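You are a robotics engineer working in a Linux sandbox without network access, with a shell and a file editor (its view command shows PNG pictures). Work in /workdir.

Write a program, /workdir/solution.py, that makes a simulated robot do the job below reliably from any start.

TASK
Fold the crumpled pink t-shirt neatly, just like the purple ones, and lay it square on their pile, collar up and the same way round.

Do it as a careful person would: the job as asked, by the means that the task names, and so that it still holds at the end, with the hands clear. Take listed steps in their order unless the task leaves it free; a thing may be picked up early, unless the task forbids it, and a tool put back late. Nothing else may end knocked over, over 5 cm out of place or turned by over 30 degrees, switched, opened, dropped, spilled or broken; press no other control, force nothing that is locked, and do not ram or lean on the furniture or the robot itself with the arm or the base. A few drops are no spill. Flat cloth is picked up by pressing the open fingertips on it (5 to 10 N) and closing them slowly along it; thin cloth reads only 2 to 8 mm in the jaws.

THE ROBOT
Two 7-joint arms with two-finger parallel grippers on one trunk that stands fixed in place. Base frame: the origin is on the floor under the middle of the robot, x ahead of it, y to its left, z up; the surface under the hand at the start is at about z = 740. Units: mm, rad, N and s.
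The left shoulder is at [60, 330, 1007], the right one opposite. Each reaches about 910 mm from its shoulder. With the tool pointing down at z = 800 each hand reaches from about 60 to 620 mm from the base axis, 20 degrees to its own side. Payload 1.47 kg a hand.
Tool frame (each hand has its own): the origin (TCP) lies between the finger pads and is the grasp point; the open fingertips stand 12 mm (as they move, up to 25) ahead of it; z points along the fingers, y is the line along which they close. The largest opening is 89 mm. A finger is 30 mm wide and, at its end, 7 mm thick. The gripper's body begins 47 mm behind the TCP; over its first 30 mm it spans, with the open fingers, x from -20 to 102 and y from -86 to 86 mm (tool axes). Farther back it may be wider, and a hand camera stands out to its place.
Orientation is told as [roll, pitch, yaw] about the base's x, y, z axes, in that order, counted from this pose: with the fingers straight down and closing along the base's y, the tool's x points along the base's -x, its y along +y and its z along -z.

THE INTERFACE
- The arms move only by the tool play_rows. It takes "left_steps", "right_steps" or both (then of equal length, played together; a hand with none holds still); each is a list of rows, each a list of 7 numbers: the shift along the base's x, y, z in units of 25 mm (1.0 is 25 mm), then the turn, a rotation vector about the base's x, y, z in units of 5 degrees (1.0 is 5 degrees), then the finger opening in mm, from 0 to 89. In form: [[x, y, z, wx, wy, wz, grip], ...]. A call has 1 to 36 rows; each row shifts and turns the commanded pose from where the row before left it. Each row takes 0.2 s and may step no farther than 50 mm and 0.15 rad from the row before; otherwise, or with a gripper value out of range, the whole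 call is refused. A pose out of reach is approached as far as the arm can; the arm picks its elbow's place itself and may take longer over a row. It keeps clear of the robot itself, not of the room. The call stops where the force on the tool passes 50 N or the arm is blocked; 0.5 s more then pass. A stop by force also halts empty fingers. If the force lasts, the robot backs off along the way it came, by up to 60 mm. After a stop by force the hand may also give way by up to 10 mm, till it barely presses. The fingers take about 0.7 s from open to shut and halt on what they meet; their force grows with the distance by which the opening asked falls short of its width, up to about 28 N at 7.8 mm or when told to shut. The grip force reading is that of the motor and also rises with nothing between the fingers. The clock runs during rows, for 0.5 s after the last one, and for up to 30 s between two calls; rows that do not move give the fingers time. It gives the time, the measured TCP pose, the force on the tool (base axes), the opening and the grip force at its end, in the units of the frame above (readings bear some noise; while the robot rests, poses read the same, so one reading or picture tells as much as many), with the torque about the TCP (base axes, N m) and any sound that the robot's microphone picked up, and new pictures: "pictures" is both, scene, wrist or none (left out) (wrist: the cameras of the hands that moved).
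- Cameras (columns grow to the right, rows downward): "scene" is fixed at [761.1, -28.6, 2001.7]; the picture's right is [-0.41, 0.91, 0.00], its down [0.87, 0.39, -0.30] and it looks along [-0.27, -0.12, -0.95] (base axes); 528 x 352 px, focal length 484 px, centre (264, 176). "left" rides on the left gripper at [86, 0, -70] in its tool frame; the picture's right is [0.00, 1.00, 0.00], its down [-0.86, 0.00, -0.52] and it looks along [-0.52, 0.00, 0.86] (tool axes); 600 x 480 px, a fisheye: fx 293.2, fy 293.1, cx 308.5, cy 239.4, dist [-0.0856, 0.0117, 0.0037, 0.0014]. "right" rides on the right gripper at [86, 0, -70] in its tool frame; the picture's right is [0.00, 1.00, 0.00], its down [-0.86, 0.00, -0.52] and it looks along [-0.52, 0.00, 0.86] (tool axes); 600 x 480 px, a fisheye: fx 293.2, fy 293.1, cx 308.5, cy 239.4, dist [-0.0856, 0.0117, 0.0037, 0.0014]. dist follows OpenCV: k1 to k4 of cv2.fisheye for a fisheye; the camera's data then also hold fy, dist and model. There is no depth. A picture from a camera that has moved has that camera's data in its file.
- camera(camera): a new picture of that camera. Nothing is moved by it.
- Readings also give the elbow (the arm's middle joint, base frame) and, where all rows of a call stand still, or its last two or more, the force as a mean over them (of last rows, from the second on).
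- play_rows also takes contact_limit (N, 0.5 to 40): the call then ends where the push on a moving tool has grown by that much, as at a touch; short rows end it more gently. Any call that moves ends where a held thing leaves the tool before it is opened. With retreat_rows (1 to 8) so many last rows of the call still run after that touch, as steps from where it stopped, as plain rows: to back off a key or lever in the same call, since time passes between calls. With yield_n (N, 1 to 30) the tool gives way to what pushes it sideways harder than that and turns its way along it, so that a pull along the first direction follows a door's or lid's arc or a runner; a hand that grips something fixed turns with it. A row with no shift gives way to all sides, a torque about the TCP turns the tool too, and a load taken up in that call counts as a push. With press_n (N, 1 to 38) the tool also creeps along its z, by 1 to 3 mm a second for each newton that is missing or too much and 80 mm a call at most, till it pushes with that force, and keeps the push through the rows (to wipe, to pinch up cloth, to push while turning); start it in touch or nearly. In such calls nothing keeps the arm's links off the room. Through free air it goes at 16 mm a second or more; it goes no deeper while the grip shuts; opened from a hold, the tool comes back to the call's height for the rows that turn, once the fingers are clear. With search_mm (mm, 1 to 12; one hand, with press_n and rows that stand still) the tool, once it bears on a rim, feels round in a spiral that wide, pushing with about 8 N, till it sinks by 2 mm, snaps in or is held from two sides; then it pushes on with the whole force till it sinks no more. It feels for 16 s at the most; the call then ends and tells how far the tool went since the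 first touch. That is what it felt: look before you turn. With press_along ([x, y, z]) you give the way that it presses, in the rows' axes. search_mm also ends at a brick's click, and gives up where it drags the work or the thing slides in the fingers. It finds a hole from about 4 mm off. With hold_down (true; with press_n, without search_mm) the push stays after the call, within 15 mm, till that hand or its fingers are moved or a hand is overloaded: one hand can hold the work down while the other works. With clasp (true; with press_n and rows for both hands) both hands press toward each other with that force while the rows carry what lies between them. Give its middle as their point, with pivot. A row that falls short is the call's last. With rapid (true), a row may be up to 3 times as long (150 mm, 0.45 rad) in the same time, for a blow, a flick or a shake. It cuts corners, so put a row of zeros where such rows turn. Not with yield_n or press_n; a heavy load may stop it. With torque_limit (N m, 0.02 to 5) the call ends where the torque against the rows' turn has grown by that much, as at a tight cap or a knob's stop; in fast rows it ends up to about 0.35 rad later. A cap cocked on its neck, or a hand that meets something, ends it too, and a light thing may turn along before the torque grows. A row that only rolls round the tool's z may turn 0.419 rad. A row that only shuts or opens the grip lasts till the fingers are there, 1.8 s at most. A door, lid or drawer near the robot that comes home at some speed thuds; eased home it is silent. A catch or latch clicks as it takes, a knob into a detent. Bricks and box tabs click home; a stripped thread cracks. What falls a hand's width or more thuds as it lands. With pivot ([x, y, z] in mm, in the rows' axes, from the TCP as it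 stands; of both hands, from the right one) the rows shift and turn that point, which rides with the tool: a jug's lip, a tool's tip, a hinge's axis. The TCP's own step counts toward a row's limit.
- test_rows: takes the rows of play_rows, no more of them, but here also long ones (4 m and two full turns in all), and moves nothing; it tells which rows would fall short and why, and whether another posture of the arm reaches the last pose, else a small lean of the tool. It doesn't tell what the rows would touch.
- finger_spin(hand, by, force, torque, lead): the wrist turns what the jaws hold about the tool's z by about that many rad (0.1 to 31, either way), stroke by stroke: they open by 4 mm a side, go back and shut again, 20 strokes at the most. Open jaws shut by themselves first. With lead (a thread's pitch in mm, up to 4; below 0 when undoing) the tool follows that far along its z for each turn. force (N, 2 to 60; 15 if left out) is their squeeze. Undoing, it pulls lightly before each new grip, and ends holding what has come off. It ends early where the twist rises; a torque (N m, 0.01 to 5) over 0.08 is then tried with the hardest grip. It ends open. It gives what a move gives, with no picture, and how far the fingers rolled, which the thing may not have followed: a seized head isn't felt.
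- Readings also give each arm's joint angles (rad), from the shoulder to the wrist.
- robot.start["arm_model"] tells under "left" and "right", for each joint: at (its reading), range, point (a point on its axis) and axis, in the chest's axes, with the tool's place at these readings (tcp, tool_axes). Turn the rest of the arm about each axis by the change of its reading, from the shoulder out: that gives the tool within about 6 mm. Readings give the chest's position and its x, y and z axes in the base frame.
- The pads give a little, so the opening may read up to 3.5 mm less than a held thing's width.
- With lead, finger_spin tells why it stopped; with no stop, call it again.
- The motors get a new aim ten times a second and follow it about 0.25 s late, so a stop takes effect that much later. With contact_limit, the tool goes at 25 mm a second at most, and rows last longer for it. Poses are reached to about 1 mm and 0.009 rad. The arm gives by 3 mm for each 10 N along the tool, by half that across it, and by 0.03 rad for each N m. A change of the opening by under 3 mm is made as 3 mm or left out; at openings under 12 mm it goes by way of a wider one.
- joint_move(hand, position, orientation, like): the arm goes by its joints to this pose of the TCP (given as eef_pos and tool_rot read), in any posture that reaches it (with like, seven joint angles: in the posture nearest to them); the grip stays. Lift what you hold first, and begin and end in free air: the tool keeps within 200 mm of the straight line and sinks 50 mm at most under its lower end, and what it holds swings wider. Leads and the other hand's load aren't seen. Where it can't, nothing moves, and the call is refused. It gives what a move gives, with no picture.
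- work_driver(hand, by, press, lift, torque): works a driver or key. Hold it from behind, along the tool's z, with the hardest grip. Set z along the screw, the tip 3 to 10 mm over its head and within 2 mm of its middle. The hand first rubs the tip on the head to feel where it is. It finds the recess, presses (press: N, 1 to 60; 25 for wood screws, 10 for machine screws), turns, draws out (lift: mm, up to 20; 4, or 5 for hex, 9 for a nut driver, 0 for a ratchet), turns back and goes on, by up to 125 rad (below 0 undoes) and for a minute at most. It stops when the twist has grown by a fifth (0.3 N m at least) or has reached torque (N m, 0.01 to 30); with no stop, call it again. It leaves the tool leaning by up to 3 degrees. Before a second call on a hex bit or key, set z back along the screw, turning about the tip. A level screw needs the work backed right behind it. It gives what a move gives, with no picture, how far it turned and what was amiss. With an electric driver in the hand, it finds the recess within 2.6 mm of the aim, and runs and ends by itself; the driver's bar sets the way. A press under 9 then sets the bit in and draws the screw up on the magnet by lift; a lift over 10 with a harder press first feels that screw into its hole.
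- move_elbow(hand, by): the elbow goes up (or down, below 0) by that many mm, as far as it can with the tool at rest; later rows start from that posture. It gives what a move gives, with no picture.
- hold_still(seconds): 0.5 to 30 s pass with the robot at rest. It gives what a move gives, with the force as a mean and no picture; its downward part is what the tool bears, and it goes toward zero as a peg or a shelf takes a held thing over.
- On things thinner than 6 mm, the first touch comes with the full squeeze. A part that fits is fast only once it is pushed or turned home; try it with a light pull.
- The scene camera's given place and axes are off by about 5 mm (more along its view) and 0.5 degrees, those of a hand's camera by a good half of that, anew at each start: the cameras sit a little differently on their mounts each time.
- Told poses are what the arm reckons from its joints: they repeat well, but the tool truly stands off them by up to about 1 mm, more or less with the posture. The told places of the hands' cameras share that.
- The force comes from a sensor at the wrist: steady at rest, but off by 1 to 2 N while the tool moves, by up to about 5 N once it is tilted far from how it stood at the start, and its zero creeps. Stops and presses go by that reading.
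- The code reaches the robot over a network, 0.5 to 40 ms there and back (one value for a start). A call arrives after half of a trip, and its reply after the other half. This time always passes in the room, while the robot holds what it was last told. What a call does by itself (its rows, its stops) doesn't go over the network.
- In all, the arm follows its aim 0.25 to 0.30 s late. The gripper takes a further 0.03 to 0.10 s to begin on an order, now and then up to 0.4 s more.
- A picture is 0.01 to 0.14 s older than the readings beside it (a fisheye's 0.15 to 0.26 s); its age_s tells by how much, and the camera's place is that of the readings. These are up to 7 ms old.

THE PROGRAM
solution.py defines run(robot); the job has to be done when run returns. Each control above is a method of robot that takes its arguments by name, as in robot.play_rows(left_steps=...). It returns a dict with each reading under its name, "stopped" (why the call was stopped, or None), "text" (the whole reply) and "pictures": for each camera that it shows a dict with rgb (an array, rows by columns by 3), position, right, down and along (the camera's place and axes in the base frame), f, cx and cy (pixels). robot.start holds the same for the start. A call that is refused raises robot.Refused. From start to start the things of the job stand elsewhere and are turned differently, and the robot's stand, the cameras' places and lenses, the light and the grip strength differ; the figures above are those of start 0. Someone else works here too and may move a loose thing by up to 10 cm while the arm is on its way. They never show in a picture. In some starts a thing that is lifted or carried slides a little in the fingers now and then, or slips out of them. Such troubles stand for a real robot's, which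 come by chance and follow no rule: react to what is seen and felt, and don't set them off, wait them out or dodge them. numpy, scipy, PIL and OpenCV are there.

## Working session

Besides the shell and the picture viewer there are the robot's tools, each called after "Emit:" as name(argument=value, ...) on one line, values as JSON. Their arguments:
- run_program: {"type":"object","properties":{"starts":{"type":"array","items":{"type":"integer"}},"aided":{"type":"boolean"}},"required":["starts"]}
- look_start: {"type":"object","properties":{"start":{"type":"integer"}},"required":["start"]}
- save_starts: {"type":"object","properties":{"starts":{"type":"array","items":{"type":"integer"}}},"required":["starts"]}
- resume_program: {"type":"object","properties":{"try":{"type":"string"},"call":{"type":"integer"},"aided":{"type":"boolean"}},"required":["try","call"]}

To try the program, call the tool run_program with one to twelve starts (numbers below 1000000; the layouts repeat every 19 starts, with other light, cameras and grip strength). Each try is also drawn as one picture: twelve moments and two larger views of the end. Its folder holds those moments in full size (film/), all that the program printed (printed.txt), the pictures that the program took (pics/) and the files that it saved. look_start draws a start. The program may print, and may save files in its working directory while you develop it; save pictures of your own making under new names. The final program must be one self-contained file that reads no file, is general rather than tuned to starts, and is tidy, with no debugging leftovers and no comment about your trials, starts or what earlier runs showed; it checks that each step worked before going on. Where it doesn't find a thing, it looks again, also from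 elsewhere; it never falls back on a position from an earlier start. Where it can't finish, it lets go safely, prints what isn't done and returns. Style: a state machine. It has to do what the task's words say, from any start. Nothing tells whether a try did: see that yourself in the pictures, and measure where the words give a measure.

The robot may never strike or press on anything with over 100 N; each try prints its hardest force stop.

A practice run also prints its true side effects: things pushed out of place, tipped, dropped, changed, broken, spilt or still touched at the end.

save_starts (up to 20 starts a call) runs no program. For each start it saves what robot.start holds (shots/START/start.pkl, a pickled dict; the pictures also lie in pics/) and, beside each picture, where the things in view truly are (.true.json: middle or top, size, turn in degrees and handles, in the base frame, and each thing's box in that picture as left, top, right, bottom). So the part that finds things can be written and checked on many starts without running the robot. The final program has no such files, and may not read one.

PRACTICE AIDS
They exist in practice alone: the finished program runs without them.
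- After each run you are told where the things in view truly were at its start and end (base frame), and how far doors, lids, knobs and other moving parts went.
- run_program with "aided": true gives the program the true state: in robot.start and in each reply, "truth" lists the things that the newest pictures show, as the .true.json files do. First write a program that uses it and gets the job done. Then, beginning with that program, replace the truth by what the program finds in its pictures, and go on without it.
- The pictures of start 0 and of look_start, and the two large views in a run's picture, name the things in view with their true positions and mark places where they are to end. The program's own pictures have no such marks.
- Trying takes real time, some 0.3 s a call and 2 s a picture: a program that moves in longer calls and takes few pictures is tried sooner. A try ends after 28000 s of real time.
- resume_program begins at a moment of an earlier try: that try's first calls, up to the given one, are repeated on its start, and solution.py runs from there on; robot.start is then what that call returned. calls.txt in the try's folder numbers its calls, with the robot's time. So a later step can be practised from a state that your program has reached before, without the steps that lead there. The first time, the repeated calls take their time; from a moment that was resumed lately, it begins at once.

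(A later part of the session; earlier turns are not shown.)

View /workdir/runs/022_start1/film.png

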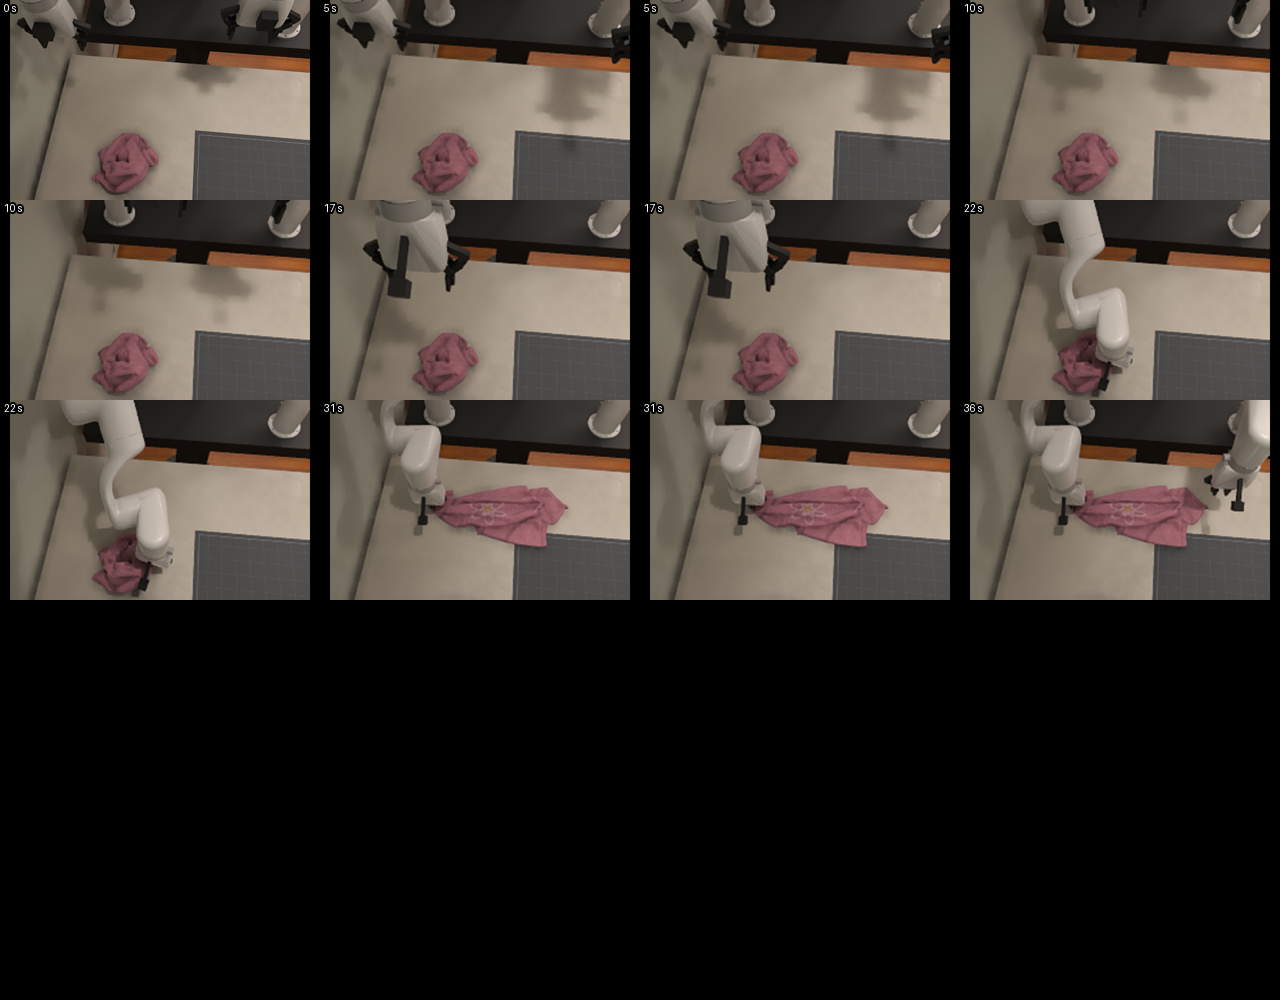

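```bash
cd /workdir; ls; ls runs | tail -15; wc -l src/*.py dev/*.py; cat build.sh
```

```text
build.sh
dev
pics
runs
shots
solution.py
src
start0
tools
view
021_start7
021_start8
021_start9
022_start0
022_start1
022_start10
022_start14
022_start16
022_start2
022_start3
022_start4
022_start5
022_start6
022_start7
022_start8
   59 src/a_head.py
  168 src/b_vision.py
  116 src/c_model.py
  230 src/d_arms.py
  458 src/e_job.py
  244 dev/base.py
   14 dev/e1.py
   26 dev/e10.py
   18 dev/e11.py
   22 dev/e12.py
   19 dev/e13.py
   13 dev/e14.py
   25 dev/e15.py
   25 dev/e16.py
   13 dev/e17.py
   30 dev/e2.py
   10 dev/e3.py
   34 dev/e4.py
   12 dev/e5.py
   29 dev/e6.py
   14 dev/e7.py
   29 dev/e8.py
   24 dev/e9.py
   68 dev/wrap.py
 1700 total
#!/bin/bash
# build.sh            -> clean solution.py
# build.sh dev [file] -> with the logging wrapper (and extra settings)
cd /workdir
cat src/*.py > solution.py
if [ "$1" = dev ]; then cat dev/wrap.py >> solution.py; [ -n "$2" ] && cat "$2" >> solution.py; fi
python -c "import ast;ast.parse(open('solution.py').read())"
```

```bash
cd /workdir; cat src/a_head.py src/b_vision.py
```

```text
"""Fold the crumpled pink t-shirt and lay it on the pile of purple ones.

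The shirt is hung up by its lowest corner until two far corners are known, spread by
the shoulders, and folded face down: both sides in, then the hem up to the collar.
The pile stands beyond the left arm's reach, so it is drawn near, the package is turned
over onto it with both hands, and the pile is pushed back to where it stood.

Lengths are in mm and angles in degrees, in the robot's base frame.
"""
import re
from dataclasses import dataclass, replace

import cv2
import numpy as np
from scipy.ndimage import map_coordinates
from scipy.optimize import least_squares
from scipy.spatial.transform import Rotation

HANDS = ("left", "right")
SIDE = {"left": 1, "right": -1}
TABLE = 740.0
PILE_TOP = TABLE + 62
UP = np.array([0.0, 0.0, 1.0])


class Trouble(Exception):
    """A step did not work out."""


class Hopeless(Exception):
    """The job cannot be finished."""


def unit(vector):
    vector = np.asarray(vector, float)
    return vector / (np.linalg.norm(vector) + 1e-12)


def heading(angle):
    return np.array([np.cos(np.radians(angle)), np.sin(np.radians(angle))])


def bearing(vector):
    return float(np.degrees(np.arctan2(vector[1], vector[0])))


def wrap(angle):
    return (angle + 180) % 360 - 180


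def turned(points, angle):
    cos, sin = heading(angle)
    return np.asarray(points, float) @ np.array([[cos, sin], [-sin, cos]])


def at(point, z):
    return np.array([point[0], point[1], z], float)


# ---------------------------------------------------------------- seeing

CELL = 2.0
FAR, LEFT = 1200.0, 700.0
GRID_Y, GRID_X = np.meshgrid(np.arange(LEFT, -LEFT, -CELL), np.arange(FAR, 100, -CELL))
FINGER_ROW = 288  # a hand camera sees its own fingers from this row down


def project(camera, points):
    """Pixels at which a hand camera (a fisheye) sees points of the base frame."""
    offset = points - np.asarray(camera["position"], float)
    x, y, z = (offset @ np.asarray(camera[axis]) for axis in ("right", "down", "along"))
    radius = np.hypot(x, y) + 1e-9
    angle = np.arctan2(radius, z)
    bent = angle * (1 + sum(k * angle ** (2 * i + 2) for i, k in enumerate(camera["dist"])))
    return (camera["cx"] + camera["f"] * bent * x / radius,
            camera["cy"] + camera["fy"] * bent * y / radius)


def tones(rgb):
    """A picture's redness, blueness and brightness."""
    image = cv2.GaussianBlur(rgb.astype(np.float32), (0, 0), 0.8) + 2
    return np.log(image[..., 0] / image[..., 1]), np.log(image[..., 2] / image[..., 1]), image.mean(2)


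def table_tones(rgb):
    """The tones of the table top in a picture that shows much of it."""
    red, blue, light = tones(rgb)
    table = ((light > np.percentile(light, 55)) & (rgb.max(2) < 250)
             & (abs(red) < 0.2) & (blue > -0.3) & (blue < 0.1))
    return [np.median(tone[table]) for tone in (red, blue, light)]


def colour_classes(rgb, table):
    """Label a picture's pixels by their colour relative to the table top's."""
    red, blue, light = tones(rgb)
    red, blue, light = red - table[0], blue - table[1], light / table[2]
    red_around, light_around = (cv2.medianBlur(np.clip(150 * tone, 0, 255).astype(np.uint8), 21) / 150
                                for tone in (red, light))
    seen = light > 0.1
    seen[FINGER_ROW:] = False
    return {"seen": seen,
            "pink": seen & (red > 0.19) & (blue > 0.03) & (blue < 0.9 * red),
            "purple": seen & (blue > 0.22) & (red > 0.03) & (blue > 1.3 * red),
            "pale": seen & (red < 0.7 * red_around) & (light > 1.05 * light_around),
            "table": seen & (abs(red) < 0.12) & (abs(blue) < 0.12) & (light > 0.4)}


def cells(points):
    """Grid rows and columns of points on the table."""
    points = np.asarray(points, float)
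    return (FAR - points[..., 0]) / CELL, (LEFT - points[..., 1]) / CELL


def signed_distance(mask):
    """Distance to a mask's border, below zero inside it."""
    inside = cv2.distanceTransform(mask.astype(np.uint8), cv2.DIST_L2, cv2.DIST_MASK_PRECISE)
    outside = cv2.distanceTransform((~mask).astype(np.uint8), cv2.DIST_L2, cv2.DIST_MASK_PRECISE)
    return CELL * np.where(mask, 0.5 - inside, outside - 0.5)


@dataclass
class Box:
    """A rectangle on the table; its length points away from the robot, its width to the left."""
    centre: np.ndarray
    angle: float
    length: float
    width: float

    def place(self, along, across=0):
        return self.centre + turned((along, across), self.angle)

    def own(self, points):
        return turned(points - self.centre, -self.angle)

    def distance(self, points):
        return (abs(self.own(points)) - (self.length / 2, self.width / 2)).max(-1)


class Patch:
    """The silhouette of one thing, seen from above."""

    def __init__(self, contour):
        self.mask = cv2.drawContours(np.zeros(GRID_X.shape, np.uint8), [contour], -1, 1, -1) > 0
        self.points = np.c_[GRID_X[self.mask], GRID_Y[self.mask]]
        self.outline = np.array([FAR, LEFT]) - CELL * contour[:, 0, ::-1]
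        self.centre = self.points.mean(0)
        self.area = len(self.points) * CELL ** 2
        self.field = signed_distance(self.mask)

    def distance(self, points):
        return map_coordinates(self.field, cells(np.atleast_2d(points)), order=1, mode="nearest")

    def rim(self, start, direction):
        """Where the way from an inner point along a direction leaves the silhouette."""
        way = start + np.arange(400.0)[:, None] * direction
        outside = self.distance(way) > 0
        if outside[0]:
            raise Trouble("the cloth is not where it should be")
        return way[np.argmax(outside)]

    def nearest(self, point):
        return self.outline[np.argmin(np.linalg.norm(self.outline - point, axis=1))]

    def farthest(self, point):
        return self.outline[np.argmax(np.linalg.norm(self.outline - point, axis=1))]

    def around(self, point):
        return self.points[np.linalg.norm(self.points - point, axis=1) < 40]

    def outward(self, point):
        """The way out of the silhouette at a point of its outline."""
        return unit(point - self.around(point).mean(0))

    def box(self):
        """The smallest rectangle around the silhouette."""
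        angle = min(np.arange(-44, 44.1, 0.5), key=lambda a: np.ptp(turned(self.outline, -a), axis=0).prod())
        own = turned(self.outline, -angle)
        return Box(turned((own.min(0) + own.max(0)) / 2, angle), angle, *(np.ptp(own, axis=0) + CELL))


class View:
    """The pictures of one look, mapped onto level planes."""

    def __init__(self, cameras, tables):
        self.cameras = [(camera, colour_classes(camera["rgb"], table))
                        for camera, table in zip(cameras, tables)]

    def share(self, colour, z):
        """For each grid cell, the share of the cameras that see this colour there."""
        plane = np.dstack([GRID_X, GRID_Y, np.full_like(GRID_X, z)])
        votes = voters = 0
        for camera, classes in self.cameras:
            u, v = (pixels.astype(np.float32) for pixels in project(camera, plane))
            votes += cv2.remap(classes[colour].astype(np.float32), u, v, cv2.INTER_LINEAR)
            voters += cv2.remap(classes["seen"].astype(np.float32), u, v, cv2.INTER_LINEAR)
        return cv2.GaussianBlur(votes / np.maximum(voters, 1), (0, 0), 1.2)

    def patch(self, colour, z):
        """The largest silhouette of a colour, or None."""
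        mask = (self.share(colour, z) > 0.5).astype(np.uint8)
        contours = cv2.findContours(mask, cv2.RETR_EXTERNAL, cv2.CHAIN_APPROX_NONE)[0]
        largest = max(contours, key=cv2.contourArea, default=None)
        if largest is None or cv2.contourArea(largest) * CELL ** 2 < 5000:
            return None
        return Patch(largest)

    def border(self, point, outward, band, z):
        """The outermost cloth within a narrow band through a point of the shirt's rim."""
        pink = self.share("pink", z) > 0.5
        offsets = np.c_[GRID_X[pink], GRID_Y[pink]] - point
        along, aside = offsets @ outward, offsets @ heading(bearing(outward) + 90)
        near = (abs(along) < 45) & (abs(aside) < band)
        if near.sum() < 10 or along[near].max() > 40:
            raise Trouble("the shirt's rim is not where it was")
        return point + offsets[near & (along > along[near].max() - 3)].mean(0) + 2 * outward

    def shows_print(self, patch, z):
        """Whether some of the flower's pale petals show within a silhouette."""
        return self.share("pale", z)[patch.field < -14].sum() * CELL ** 2 > 120

    def table_edge(self):
        """The x of the table's near edge."""
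        band = (GRID_Y[0] > -50) & (GRID_Y[0] < 300)
        on_table = self.share("table", TABLE)[:, band].mean(1) > 0.5
        return float(GRID_X[on_table, 0].min(initial=FAR))
```

```bash
cd /workdir; cat src/c_model.py src/d_arms.py
```

```text
# ---------------------------------------------------------------- the shirt's shape

# The flat shirt in its own axes: u from the hem to the collar, v across.
HEM = np.array([0.0, 155.0])
ARMPIT = np.array([248.0, 157.0])
SLEEVE = np.array([313.0, 244.0])
SHOULDER = np.array([385.0, 138.0])
NECK = np.array([427.0, 51.0])
FLOWER = np.array([270.0, 0.0])
MIDDLE = np.array([215.0, 0.0])
MIRROR = np.array([1.0, -1.0])
HALF = np.array([HEM, ARMPIT, (237, 186), SLEEVE, SHOULDER, NECK, (418, 25)])
PATTERN = np.vstack([HALF, HALF[::-1] * MIRROR])
PATTERN_OFFSET = np.array([400.0, 0.0])
NO_CREASE = 400


def pattern_patch():
    rows, columns = cells(PATTERN + PATTERN_OFFSET)
    corners = np.round(np.c_[columns, rows]).astype(np.int32)
    mask = cv2.fillPoly(np.zeros(GRID_X.shape, np.uint8), [corners], 1)
    return Patch(cv2.findContours(mask, cv2.RETR_EXTERNAL, cv2.CHAIN_APPROX_NONE)[0][0])


FLAT = pattern_patch()
FLAT_OUTLINE = FLAT.outline[::8] - PATTERN_OFFSET


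def spaced(outline, count):
    return outline[np.linspace(0, len(outline), count, endpoint=False).astype(int)]


@dataclass
class Shape:
    """The shirt lying flat but for one straight crease."""
    x: float
    y: float
    angle: float          # the way from the hem to the collar
    crease_angle: float   # the crease's normal, in the shirt's axes
    crease_offset: float  # its distance from the shirt's middle; what lies beyond is folded back
    misfit: float = np.inf        # the mean distance from the silhouette that was seen,
    body_misfit: float = np.inf   # the largest one along the body
    sleeve_misfit: float = np.inf  # and the largest one along the sleeves

    def own(self, points):
        return turned(points - (self.x, self.y), -self.angle) + MIDDLE

    @property
    def flat(self):
        return self.crease_offset > NO_CREASE - 100

    def beyond(self, own):
        return (own - MIDDLE) @ heading(self.crease_angle) - self.crease_offset

    def across(self, own):
        """The mirror image of points in the crease."""
        return own - 2 * self.beyond(own)[..., None] * heading(self.crease_angle)

    def place(self, own):
        """Where points of the shirt lie on the table."""
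        own = np.asarray(own, float)
        own = np.where((self.beyond(own) > 0)[..., None], self.across(own), own)
        return turned(own - MIDDLE, self.angle) + (self.x, self.y)

    def distance(self, points):
        """Signed distance of points on the table from the shape's silhouette."""
        own = self.own(points)
        layers = FLAT.distance(np.vstack([own, self.across(own)]) + PATTERN_OFFSET)
        return np.maximum(self.beyond(own), layers.reshape(2, -1).min(0))

    def errors(self, patch, outline):
        overhang = np.maximum(patch.distance(self.place(FLAT_OUTLINE)), 0)
        return np.r_[self.distance(outline), overhang]

    def alone(self, own):
        """Whether the other side of the crease stays clear of this point of the shirt."""
        return FLAT.distance(self.across(own) + PATTERN_OFFSET)[0] > 18

    def way(self, own, direction):
        """The bearing on the table of a direction at a point of the shirt."""
        return bearing(self.place(own + direction) - self.place(own))


def refined(start, patch, outline):
    result = least_squares(lambda values: Shape(*values).errors(patch, outline), start,
                           loss="cauchy", f_scale=6, max_nfev=25)
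    shape, errors = Shape(*result.x), abs(result.fun)
    u, v = np.vstack([shape.own(outline), FLAT_OUTLINE]).T
    sleeves = (u > 215) & (abs(v) > 130)
    return replace(shape, misfit=np.minimum(errors, 30).mean(),
                   body_misfit=errors[~sleeves].max(), sleeve_misfit=errors[sleeves].max())


def fit_shape(patch):
    """The Shape that explains a silhouette best, without a crease if that will do."""
    outline = spaced(patch.outline, 110)
    inner = FLAT.points[::37] - PATTERN_OFFSET

    def best(creases, tries):
        guesses = []
        for crease in creases:
            shape = Shape(0, 0, 0, *crease)
            covered = FLAT.distance(shape.across(inner) + PATTERN_OFFSET) < 0
            centre = shape.place(inner[~(covered & (shape.beyond(inner) > 0))]).mean(0)
            for angle in range(0, 360, 12):
                start = (*(patch.centre - turned(centre, angle)), angle, *crease)
                guesses.append((np.mean(abs(Shape(*start).distance(outline[::3]))), start))
        shapes = [refined(start, patch, outline) for _, start in sorted(guesses)[:tries]]
        return min(shapes, key=lambda shape: shape.misfit)

    flat = best([(0, NO_CREASE)], 4)
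    if flat.body_misfit < 40:
        return flat
    return best([(angle, offset) for angle in range(0, 360, 15) for offset in range(10, 200, 30)], 30)


# ---------------------------------------------------------------- moving

# A hand's pose is its place, its yaw about the vertical (the fingers close along yaw + 90,
# the camera sits toward yaw + 180) and its lean: a level vector that points the way the
# fingertips do and is as long as the angle by which they do so.
FINGERS_DOWN = np.diag([-1.0, 1.0, -1.0])
SHOULDER_AT = {"left": np.array([60.0, 330.0]), "right": np.array([60.0, -330.0])}
REACH_HEIGHTS = (765, 900, 1030, 1200, 1300)
REACH_LEANS = (0, 15, 30, 45, 60)
REACH = np.array([[695, 755, 805, 835, 845],
                  [685, 745, 805, 845, 865],
                  [635, 715, 775, 835, 865],
                  [525, 615, 695, 765, 825],
                  [405, 505, 615, 695, 765]], float)


def azimuth(hand, point):
    return bearing(point[:2] - SHOULDER_AT[hand])


def reach_lean(hand, place):
    """The least lean with which a hand gets to a place."""
    way = place[:2] - SHOULDER_AT[hand]
    reaches = [np.interp(place[2], REACH_HEIGHTS, column) for column in REACH.T]
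    return np.interp(np.linalg.norm(way), reaches, REACH_LEANS) * unit(way)


def wrist_yaw(hand, closing, uses):
    """The yaw for closing along a line that leaves the wrist most room; uses are (point, turn)."""
    def strain(yaw):
        return max(abs(yaw + turn - azimuth(hand, point) - 180) for point, turn in uses)
    return min((closing - 90 + 180 * k for k in range(-3, 6)), key=strain)


def step(place=None, yaw=None, lean=None, grip=None, rows=1):
    """A waypoint that takes at least so many rows; what is left out stays as it is."""
    parts = zip((place, yaw, lean, grip), (3, 1, 2, 1))
    return np.hstack([np.full(size, np.nan) if part is None else part for part, size in parts]
                     + [rows]).astype(float)


def orientation(pose):
    lean = Rotation.from_rotvec([pose[5], -pose[4], 0], degrees=True)
    return lean * Rotation.from_euler("z", pose[3], degrees=True)


def level_lean(hand, point, yaw):
    """A lean that reaches a point of the table and keeps both fingertips level if it can."""
    lean = reach_lean(hand, at(point, TABLE + 25))
    along = unit(lean) @ heading(yaw)
    return heading(yaw) * np.linalg.norm(lean) / along if abs(along) > 0.5 else lean


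@dataclass
class Pinch:
    """Where and how a hand takes the shirt's rim off the table."""
    point: np.ndarray    # on the rim
    outward: np.ndarray
    yaw: float
    lean: np.ndarray
    inset: float = 8     # of the fingers' middle from the rim
    opening: float = 28
    band: float = 6      # how far to the side the pinch may move to take the outermost cloth
    level: float = TABLE + 4  # the height of the cloth's top
    force: float = 6
    thickness: float = 1.8    # the least that a sound hold reads in the jaws


class Arms:
    """Plays waypoints on the two arms."""

    def __init__(self, robot):
        self.robot = robot
        self.reading = robot.start
        self.table_tones = {}
        self.grip = {hand: self.width(hand) if self.width(hand) > 15 else 0.0 for hand in HANDS}
        self.yaw = {hand: azimuth(hand, self.place(hand)) + 180
                    + SIDE[hand] * np.degrees(self.reading[hand + "_joint angles"][6])
                    for hand in HANDS}

    def place(self, hand):
        return np.array(self.reading[hand + "_eef_pos"], float)

    def width(self, hand):
        return self.reading[hand + "_grip_width"]

    def holds(self, hand):
        return self.grip[hand] == 0 and self.width(hand) > 1.0

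    def pose(self, hand):
        turn = Rotation.from_euler("xyz", self.reading[hand + "_tool_rot"])
        fingers = turn.apply(-UP)
        lean = np.degrees(np.arccos(np.clip(-fingers[2], -1, 1))) * unit(fingers[:2])
        upright = orientation([0, 0, 0, 0, *lean]).inv() * turn
        yaw = self.yaw[hand] + wrap(bearing(upright.apply([1, 0, 0])) - self.yaw[hand])
        return np.array([*self.place(hand), yaw, *lean, self.grip[hand]])

    def shifted(self, hand, by, **rest):
        return step(self.place(hand) + by, **rest)

    def plan(self, paths, pace):
        """Each hand's pose, row by row, with the hands passing their waypoints together."""
        poses = {hand: [self.pose(hand)] for hand in paths}
        for index in range(max(map(len, paths.values()))):
            changes, count = {}, 1
            for hand, path in paths.items():
                goal = path[index] if index < len(path) else step()
                changes[hand] = change = np.nan_to_num(goal[:7] - poses[hand][-1])
                turn = np.hypot(change[3], np.linalg.norm(change[4:6]))
                count = max(count, goal[7], np.linalg.norm(change[:3]) / pace, turn / 8)
            count = int(np.ceil(count))
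            for hand, change in changes.items():
                start = poses[hand][-1]
                poses[hand] += [start + change * (k + 1) / count for k in range(count)]
        return poses

    @staticmethod
    def rows(poses):
        return [[*((b[:3] - a[:3]) / 25).tolist(),
                 *((orientation(b) * orientation(a).inv()).as_rotvec(degrees=True) / 5).tolist(),
                 float(np.clip(b[6], 0, 89))] for a, b in zip(poses, poses[1:])]

    def move(self, paths, pace=48, rest=0, pictures="none", **options):
        """Move along waypoints; a row goes at most `pace` far, and `rest` still rows follow."""
        poses = {hand: way + way[-1:] * rest for hand, way in self.plan(paths, pace).items()}
        done, total = 0, max(map(len, poses.values())) - 1
        while done < total:
            end = min(done + 36, total)
            steps = {hand + "_steps": self.rows(way[done:end + 1]) for hand, way in poses.items()}
            self.reading = self.robot.play_rows(
                **steps, pictures=pictures if end == total else "none", **options)
            stopped = self.reading["stopped"]
            row = re.search(r"row (\d+)", stopped or "")
            done = done + int(row.group(1)) if row else end
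            for hand, way in poses.items():
                self.yaw[hand], self.grip[hand] = way[done][3], way[done][6]
            if stopped and ("held thing" not in stopped or self.dropped(paths)):
                raise Trouble(stopped)
            if stopped:
                left = {hand: [np.r_[pose, 1] for pose in way[done:]] for hand, way in poses.items()}
                return self.move(left, pace, 0, pictures, **options)
        short = max(np.linalg.norm(way[-1][:3] - self.place(hand)) for hand, way in poses.items())
        if short > 25 and "press_n" not in options:
            raise Trouble("a hand did not get to its place")

    def dropped(self, hands):
        return any(self.grip[hand] == 0 and not self.holds(hand) for hand in hands)

    def carry(self, paths, **options):
        """Move with cloth in the hands, and see that it is still there."""
        self.move(paths, **options)
        if self.dropped(paths):
            raise Trouble("the cloth slipped from the fingers")

    def twisted(self, hand):
        """Whether the upper arm has wound itself away from its usual posture."""
        return abs(self.reading[hand + "_joint angles"][2]) > 0.55

    def straighten(self, hand, place):
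        """Go to a place in the posture that has the elbow on top, clear of wall and trunk."""
        twist = -SIDE[hand] * np.radians(azimuth(hand, place))
        self.reading = self.robot.joint_move(
            hand=hand, position=place.tolist(), orientation=[0.0, 0.0, float(np.pi)],
            like=[0.1, 0.0, 0.15, 1.9, 0.0, 1.2, float(twist)])
        self.yaw[hand] = 180.0

    def pinch(self, pinches):
        """Take hold of the cloth; a hand that gets too little of it takes a deeper bite."""
        for _ in range(3):
            self.close_on(pinches)
            pinches = {hand: replace(pinch, inset=pinch.inset + 6, opening=pinch.opening + 10,
                                     force=min(10, pinch.force + 2))
                       for hand, pinch in pinches.items() if self.width(hand) < pinch.thickness}
            if not pinches:
                return
            self.release(pinches)
        raise Trouble("the pinch caught no cloth")

    def close_on(self, pinches):
        """Find the rim from close above, press the open fingertips on it and close them."""
        def over(pinch, point, by):
            lean = np.radians(np.linalg.norm(pinch.lean))
            z = pinch.level + 4 + 24 * np.cos(lean) + 15 * np.sin(lean)
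            back = orientation([0, 0, 0, 0, *pinch.lean]).apply(UP)
            return step(at(point, z) + by * back, pinch.yaw, pinch.lean, pinch.opening)

        self.move({hand: [over(pinch, pinch.point, 125)] for hand, pinch in pinches.items()},
                  rest=1, pictures="wrist")
        paths = {}
        for hand, pinch in pinches.items():
            rim = self.seen([hand]).border(pinch.point, pinch.outward, pinch.band, pinch.level + 2)
            paths[hand] = [over(pinch, rim - pinch.inset * pinch.outward, by) for by in (45, 0)]
        self.move(paths)
        self.move({hand: [step(rows=3), step(grip=0)] for hand in pinches},
                  press_n=max(pinch.force for pinch in pinches.values()), press_along=[0, 0, -1])

    def release(self, hands, opening=24):
        self.move({hand: [self.shifted(hand, 4 * UP, grip=opening, rows=2),
                          self.shifted(hand, 7 * UP),
                          self.shifted(hand, 117 * UP, rows=3)] for hand in hands})

    def span(self):
        """From the right hand to the left one."""
        return self.place("left") - self.place("right")

    def tighten(self, tension=0.8):
        """Part the hands until the cloth between them is taut."""
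        for _ in range(16):
            along = unit(self.span())
            pull = np.subtract(self.reading["right_contact_force"], self.reading["left_contact_force"])
            if pull @ along / 2 > tension:
                return
            by = 6 if pull @ along / 2 > 0.35 else 10
            self.carry({hand: [self.shifted(hand, by * SIDE[hand] * along)] for hand in HANDS}, rest=2)

    def seen(self, hands):
        """The view that these hands' cameras had at the end of the last move."""
        cameras = [self.reading["pictures"][hand] for hand in hands]
        for hand, camera in zip(hands, cameras):
            if hand not in self.table_tones:
                self.table_tones[hand] = table_tones(camera["rgb"])
        return View(cameras, [self.table_tones[hand] for hand in hands])

    def view(self, places, lean=12):
        """Look down from these places."""
        self.move({hand: [step(place, 180, (lean, 0), 89)] for hand, place in places.items()},
                  rest=1, pictures="wrist")
        return self.seen(places)
```

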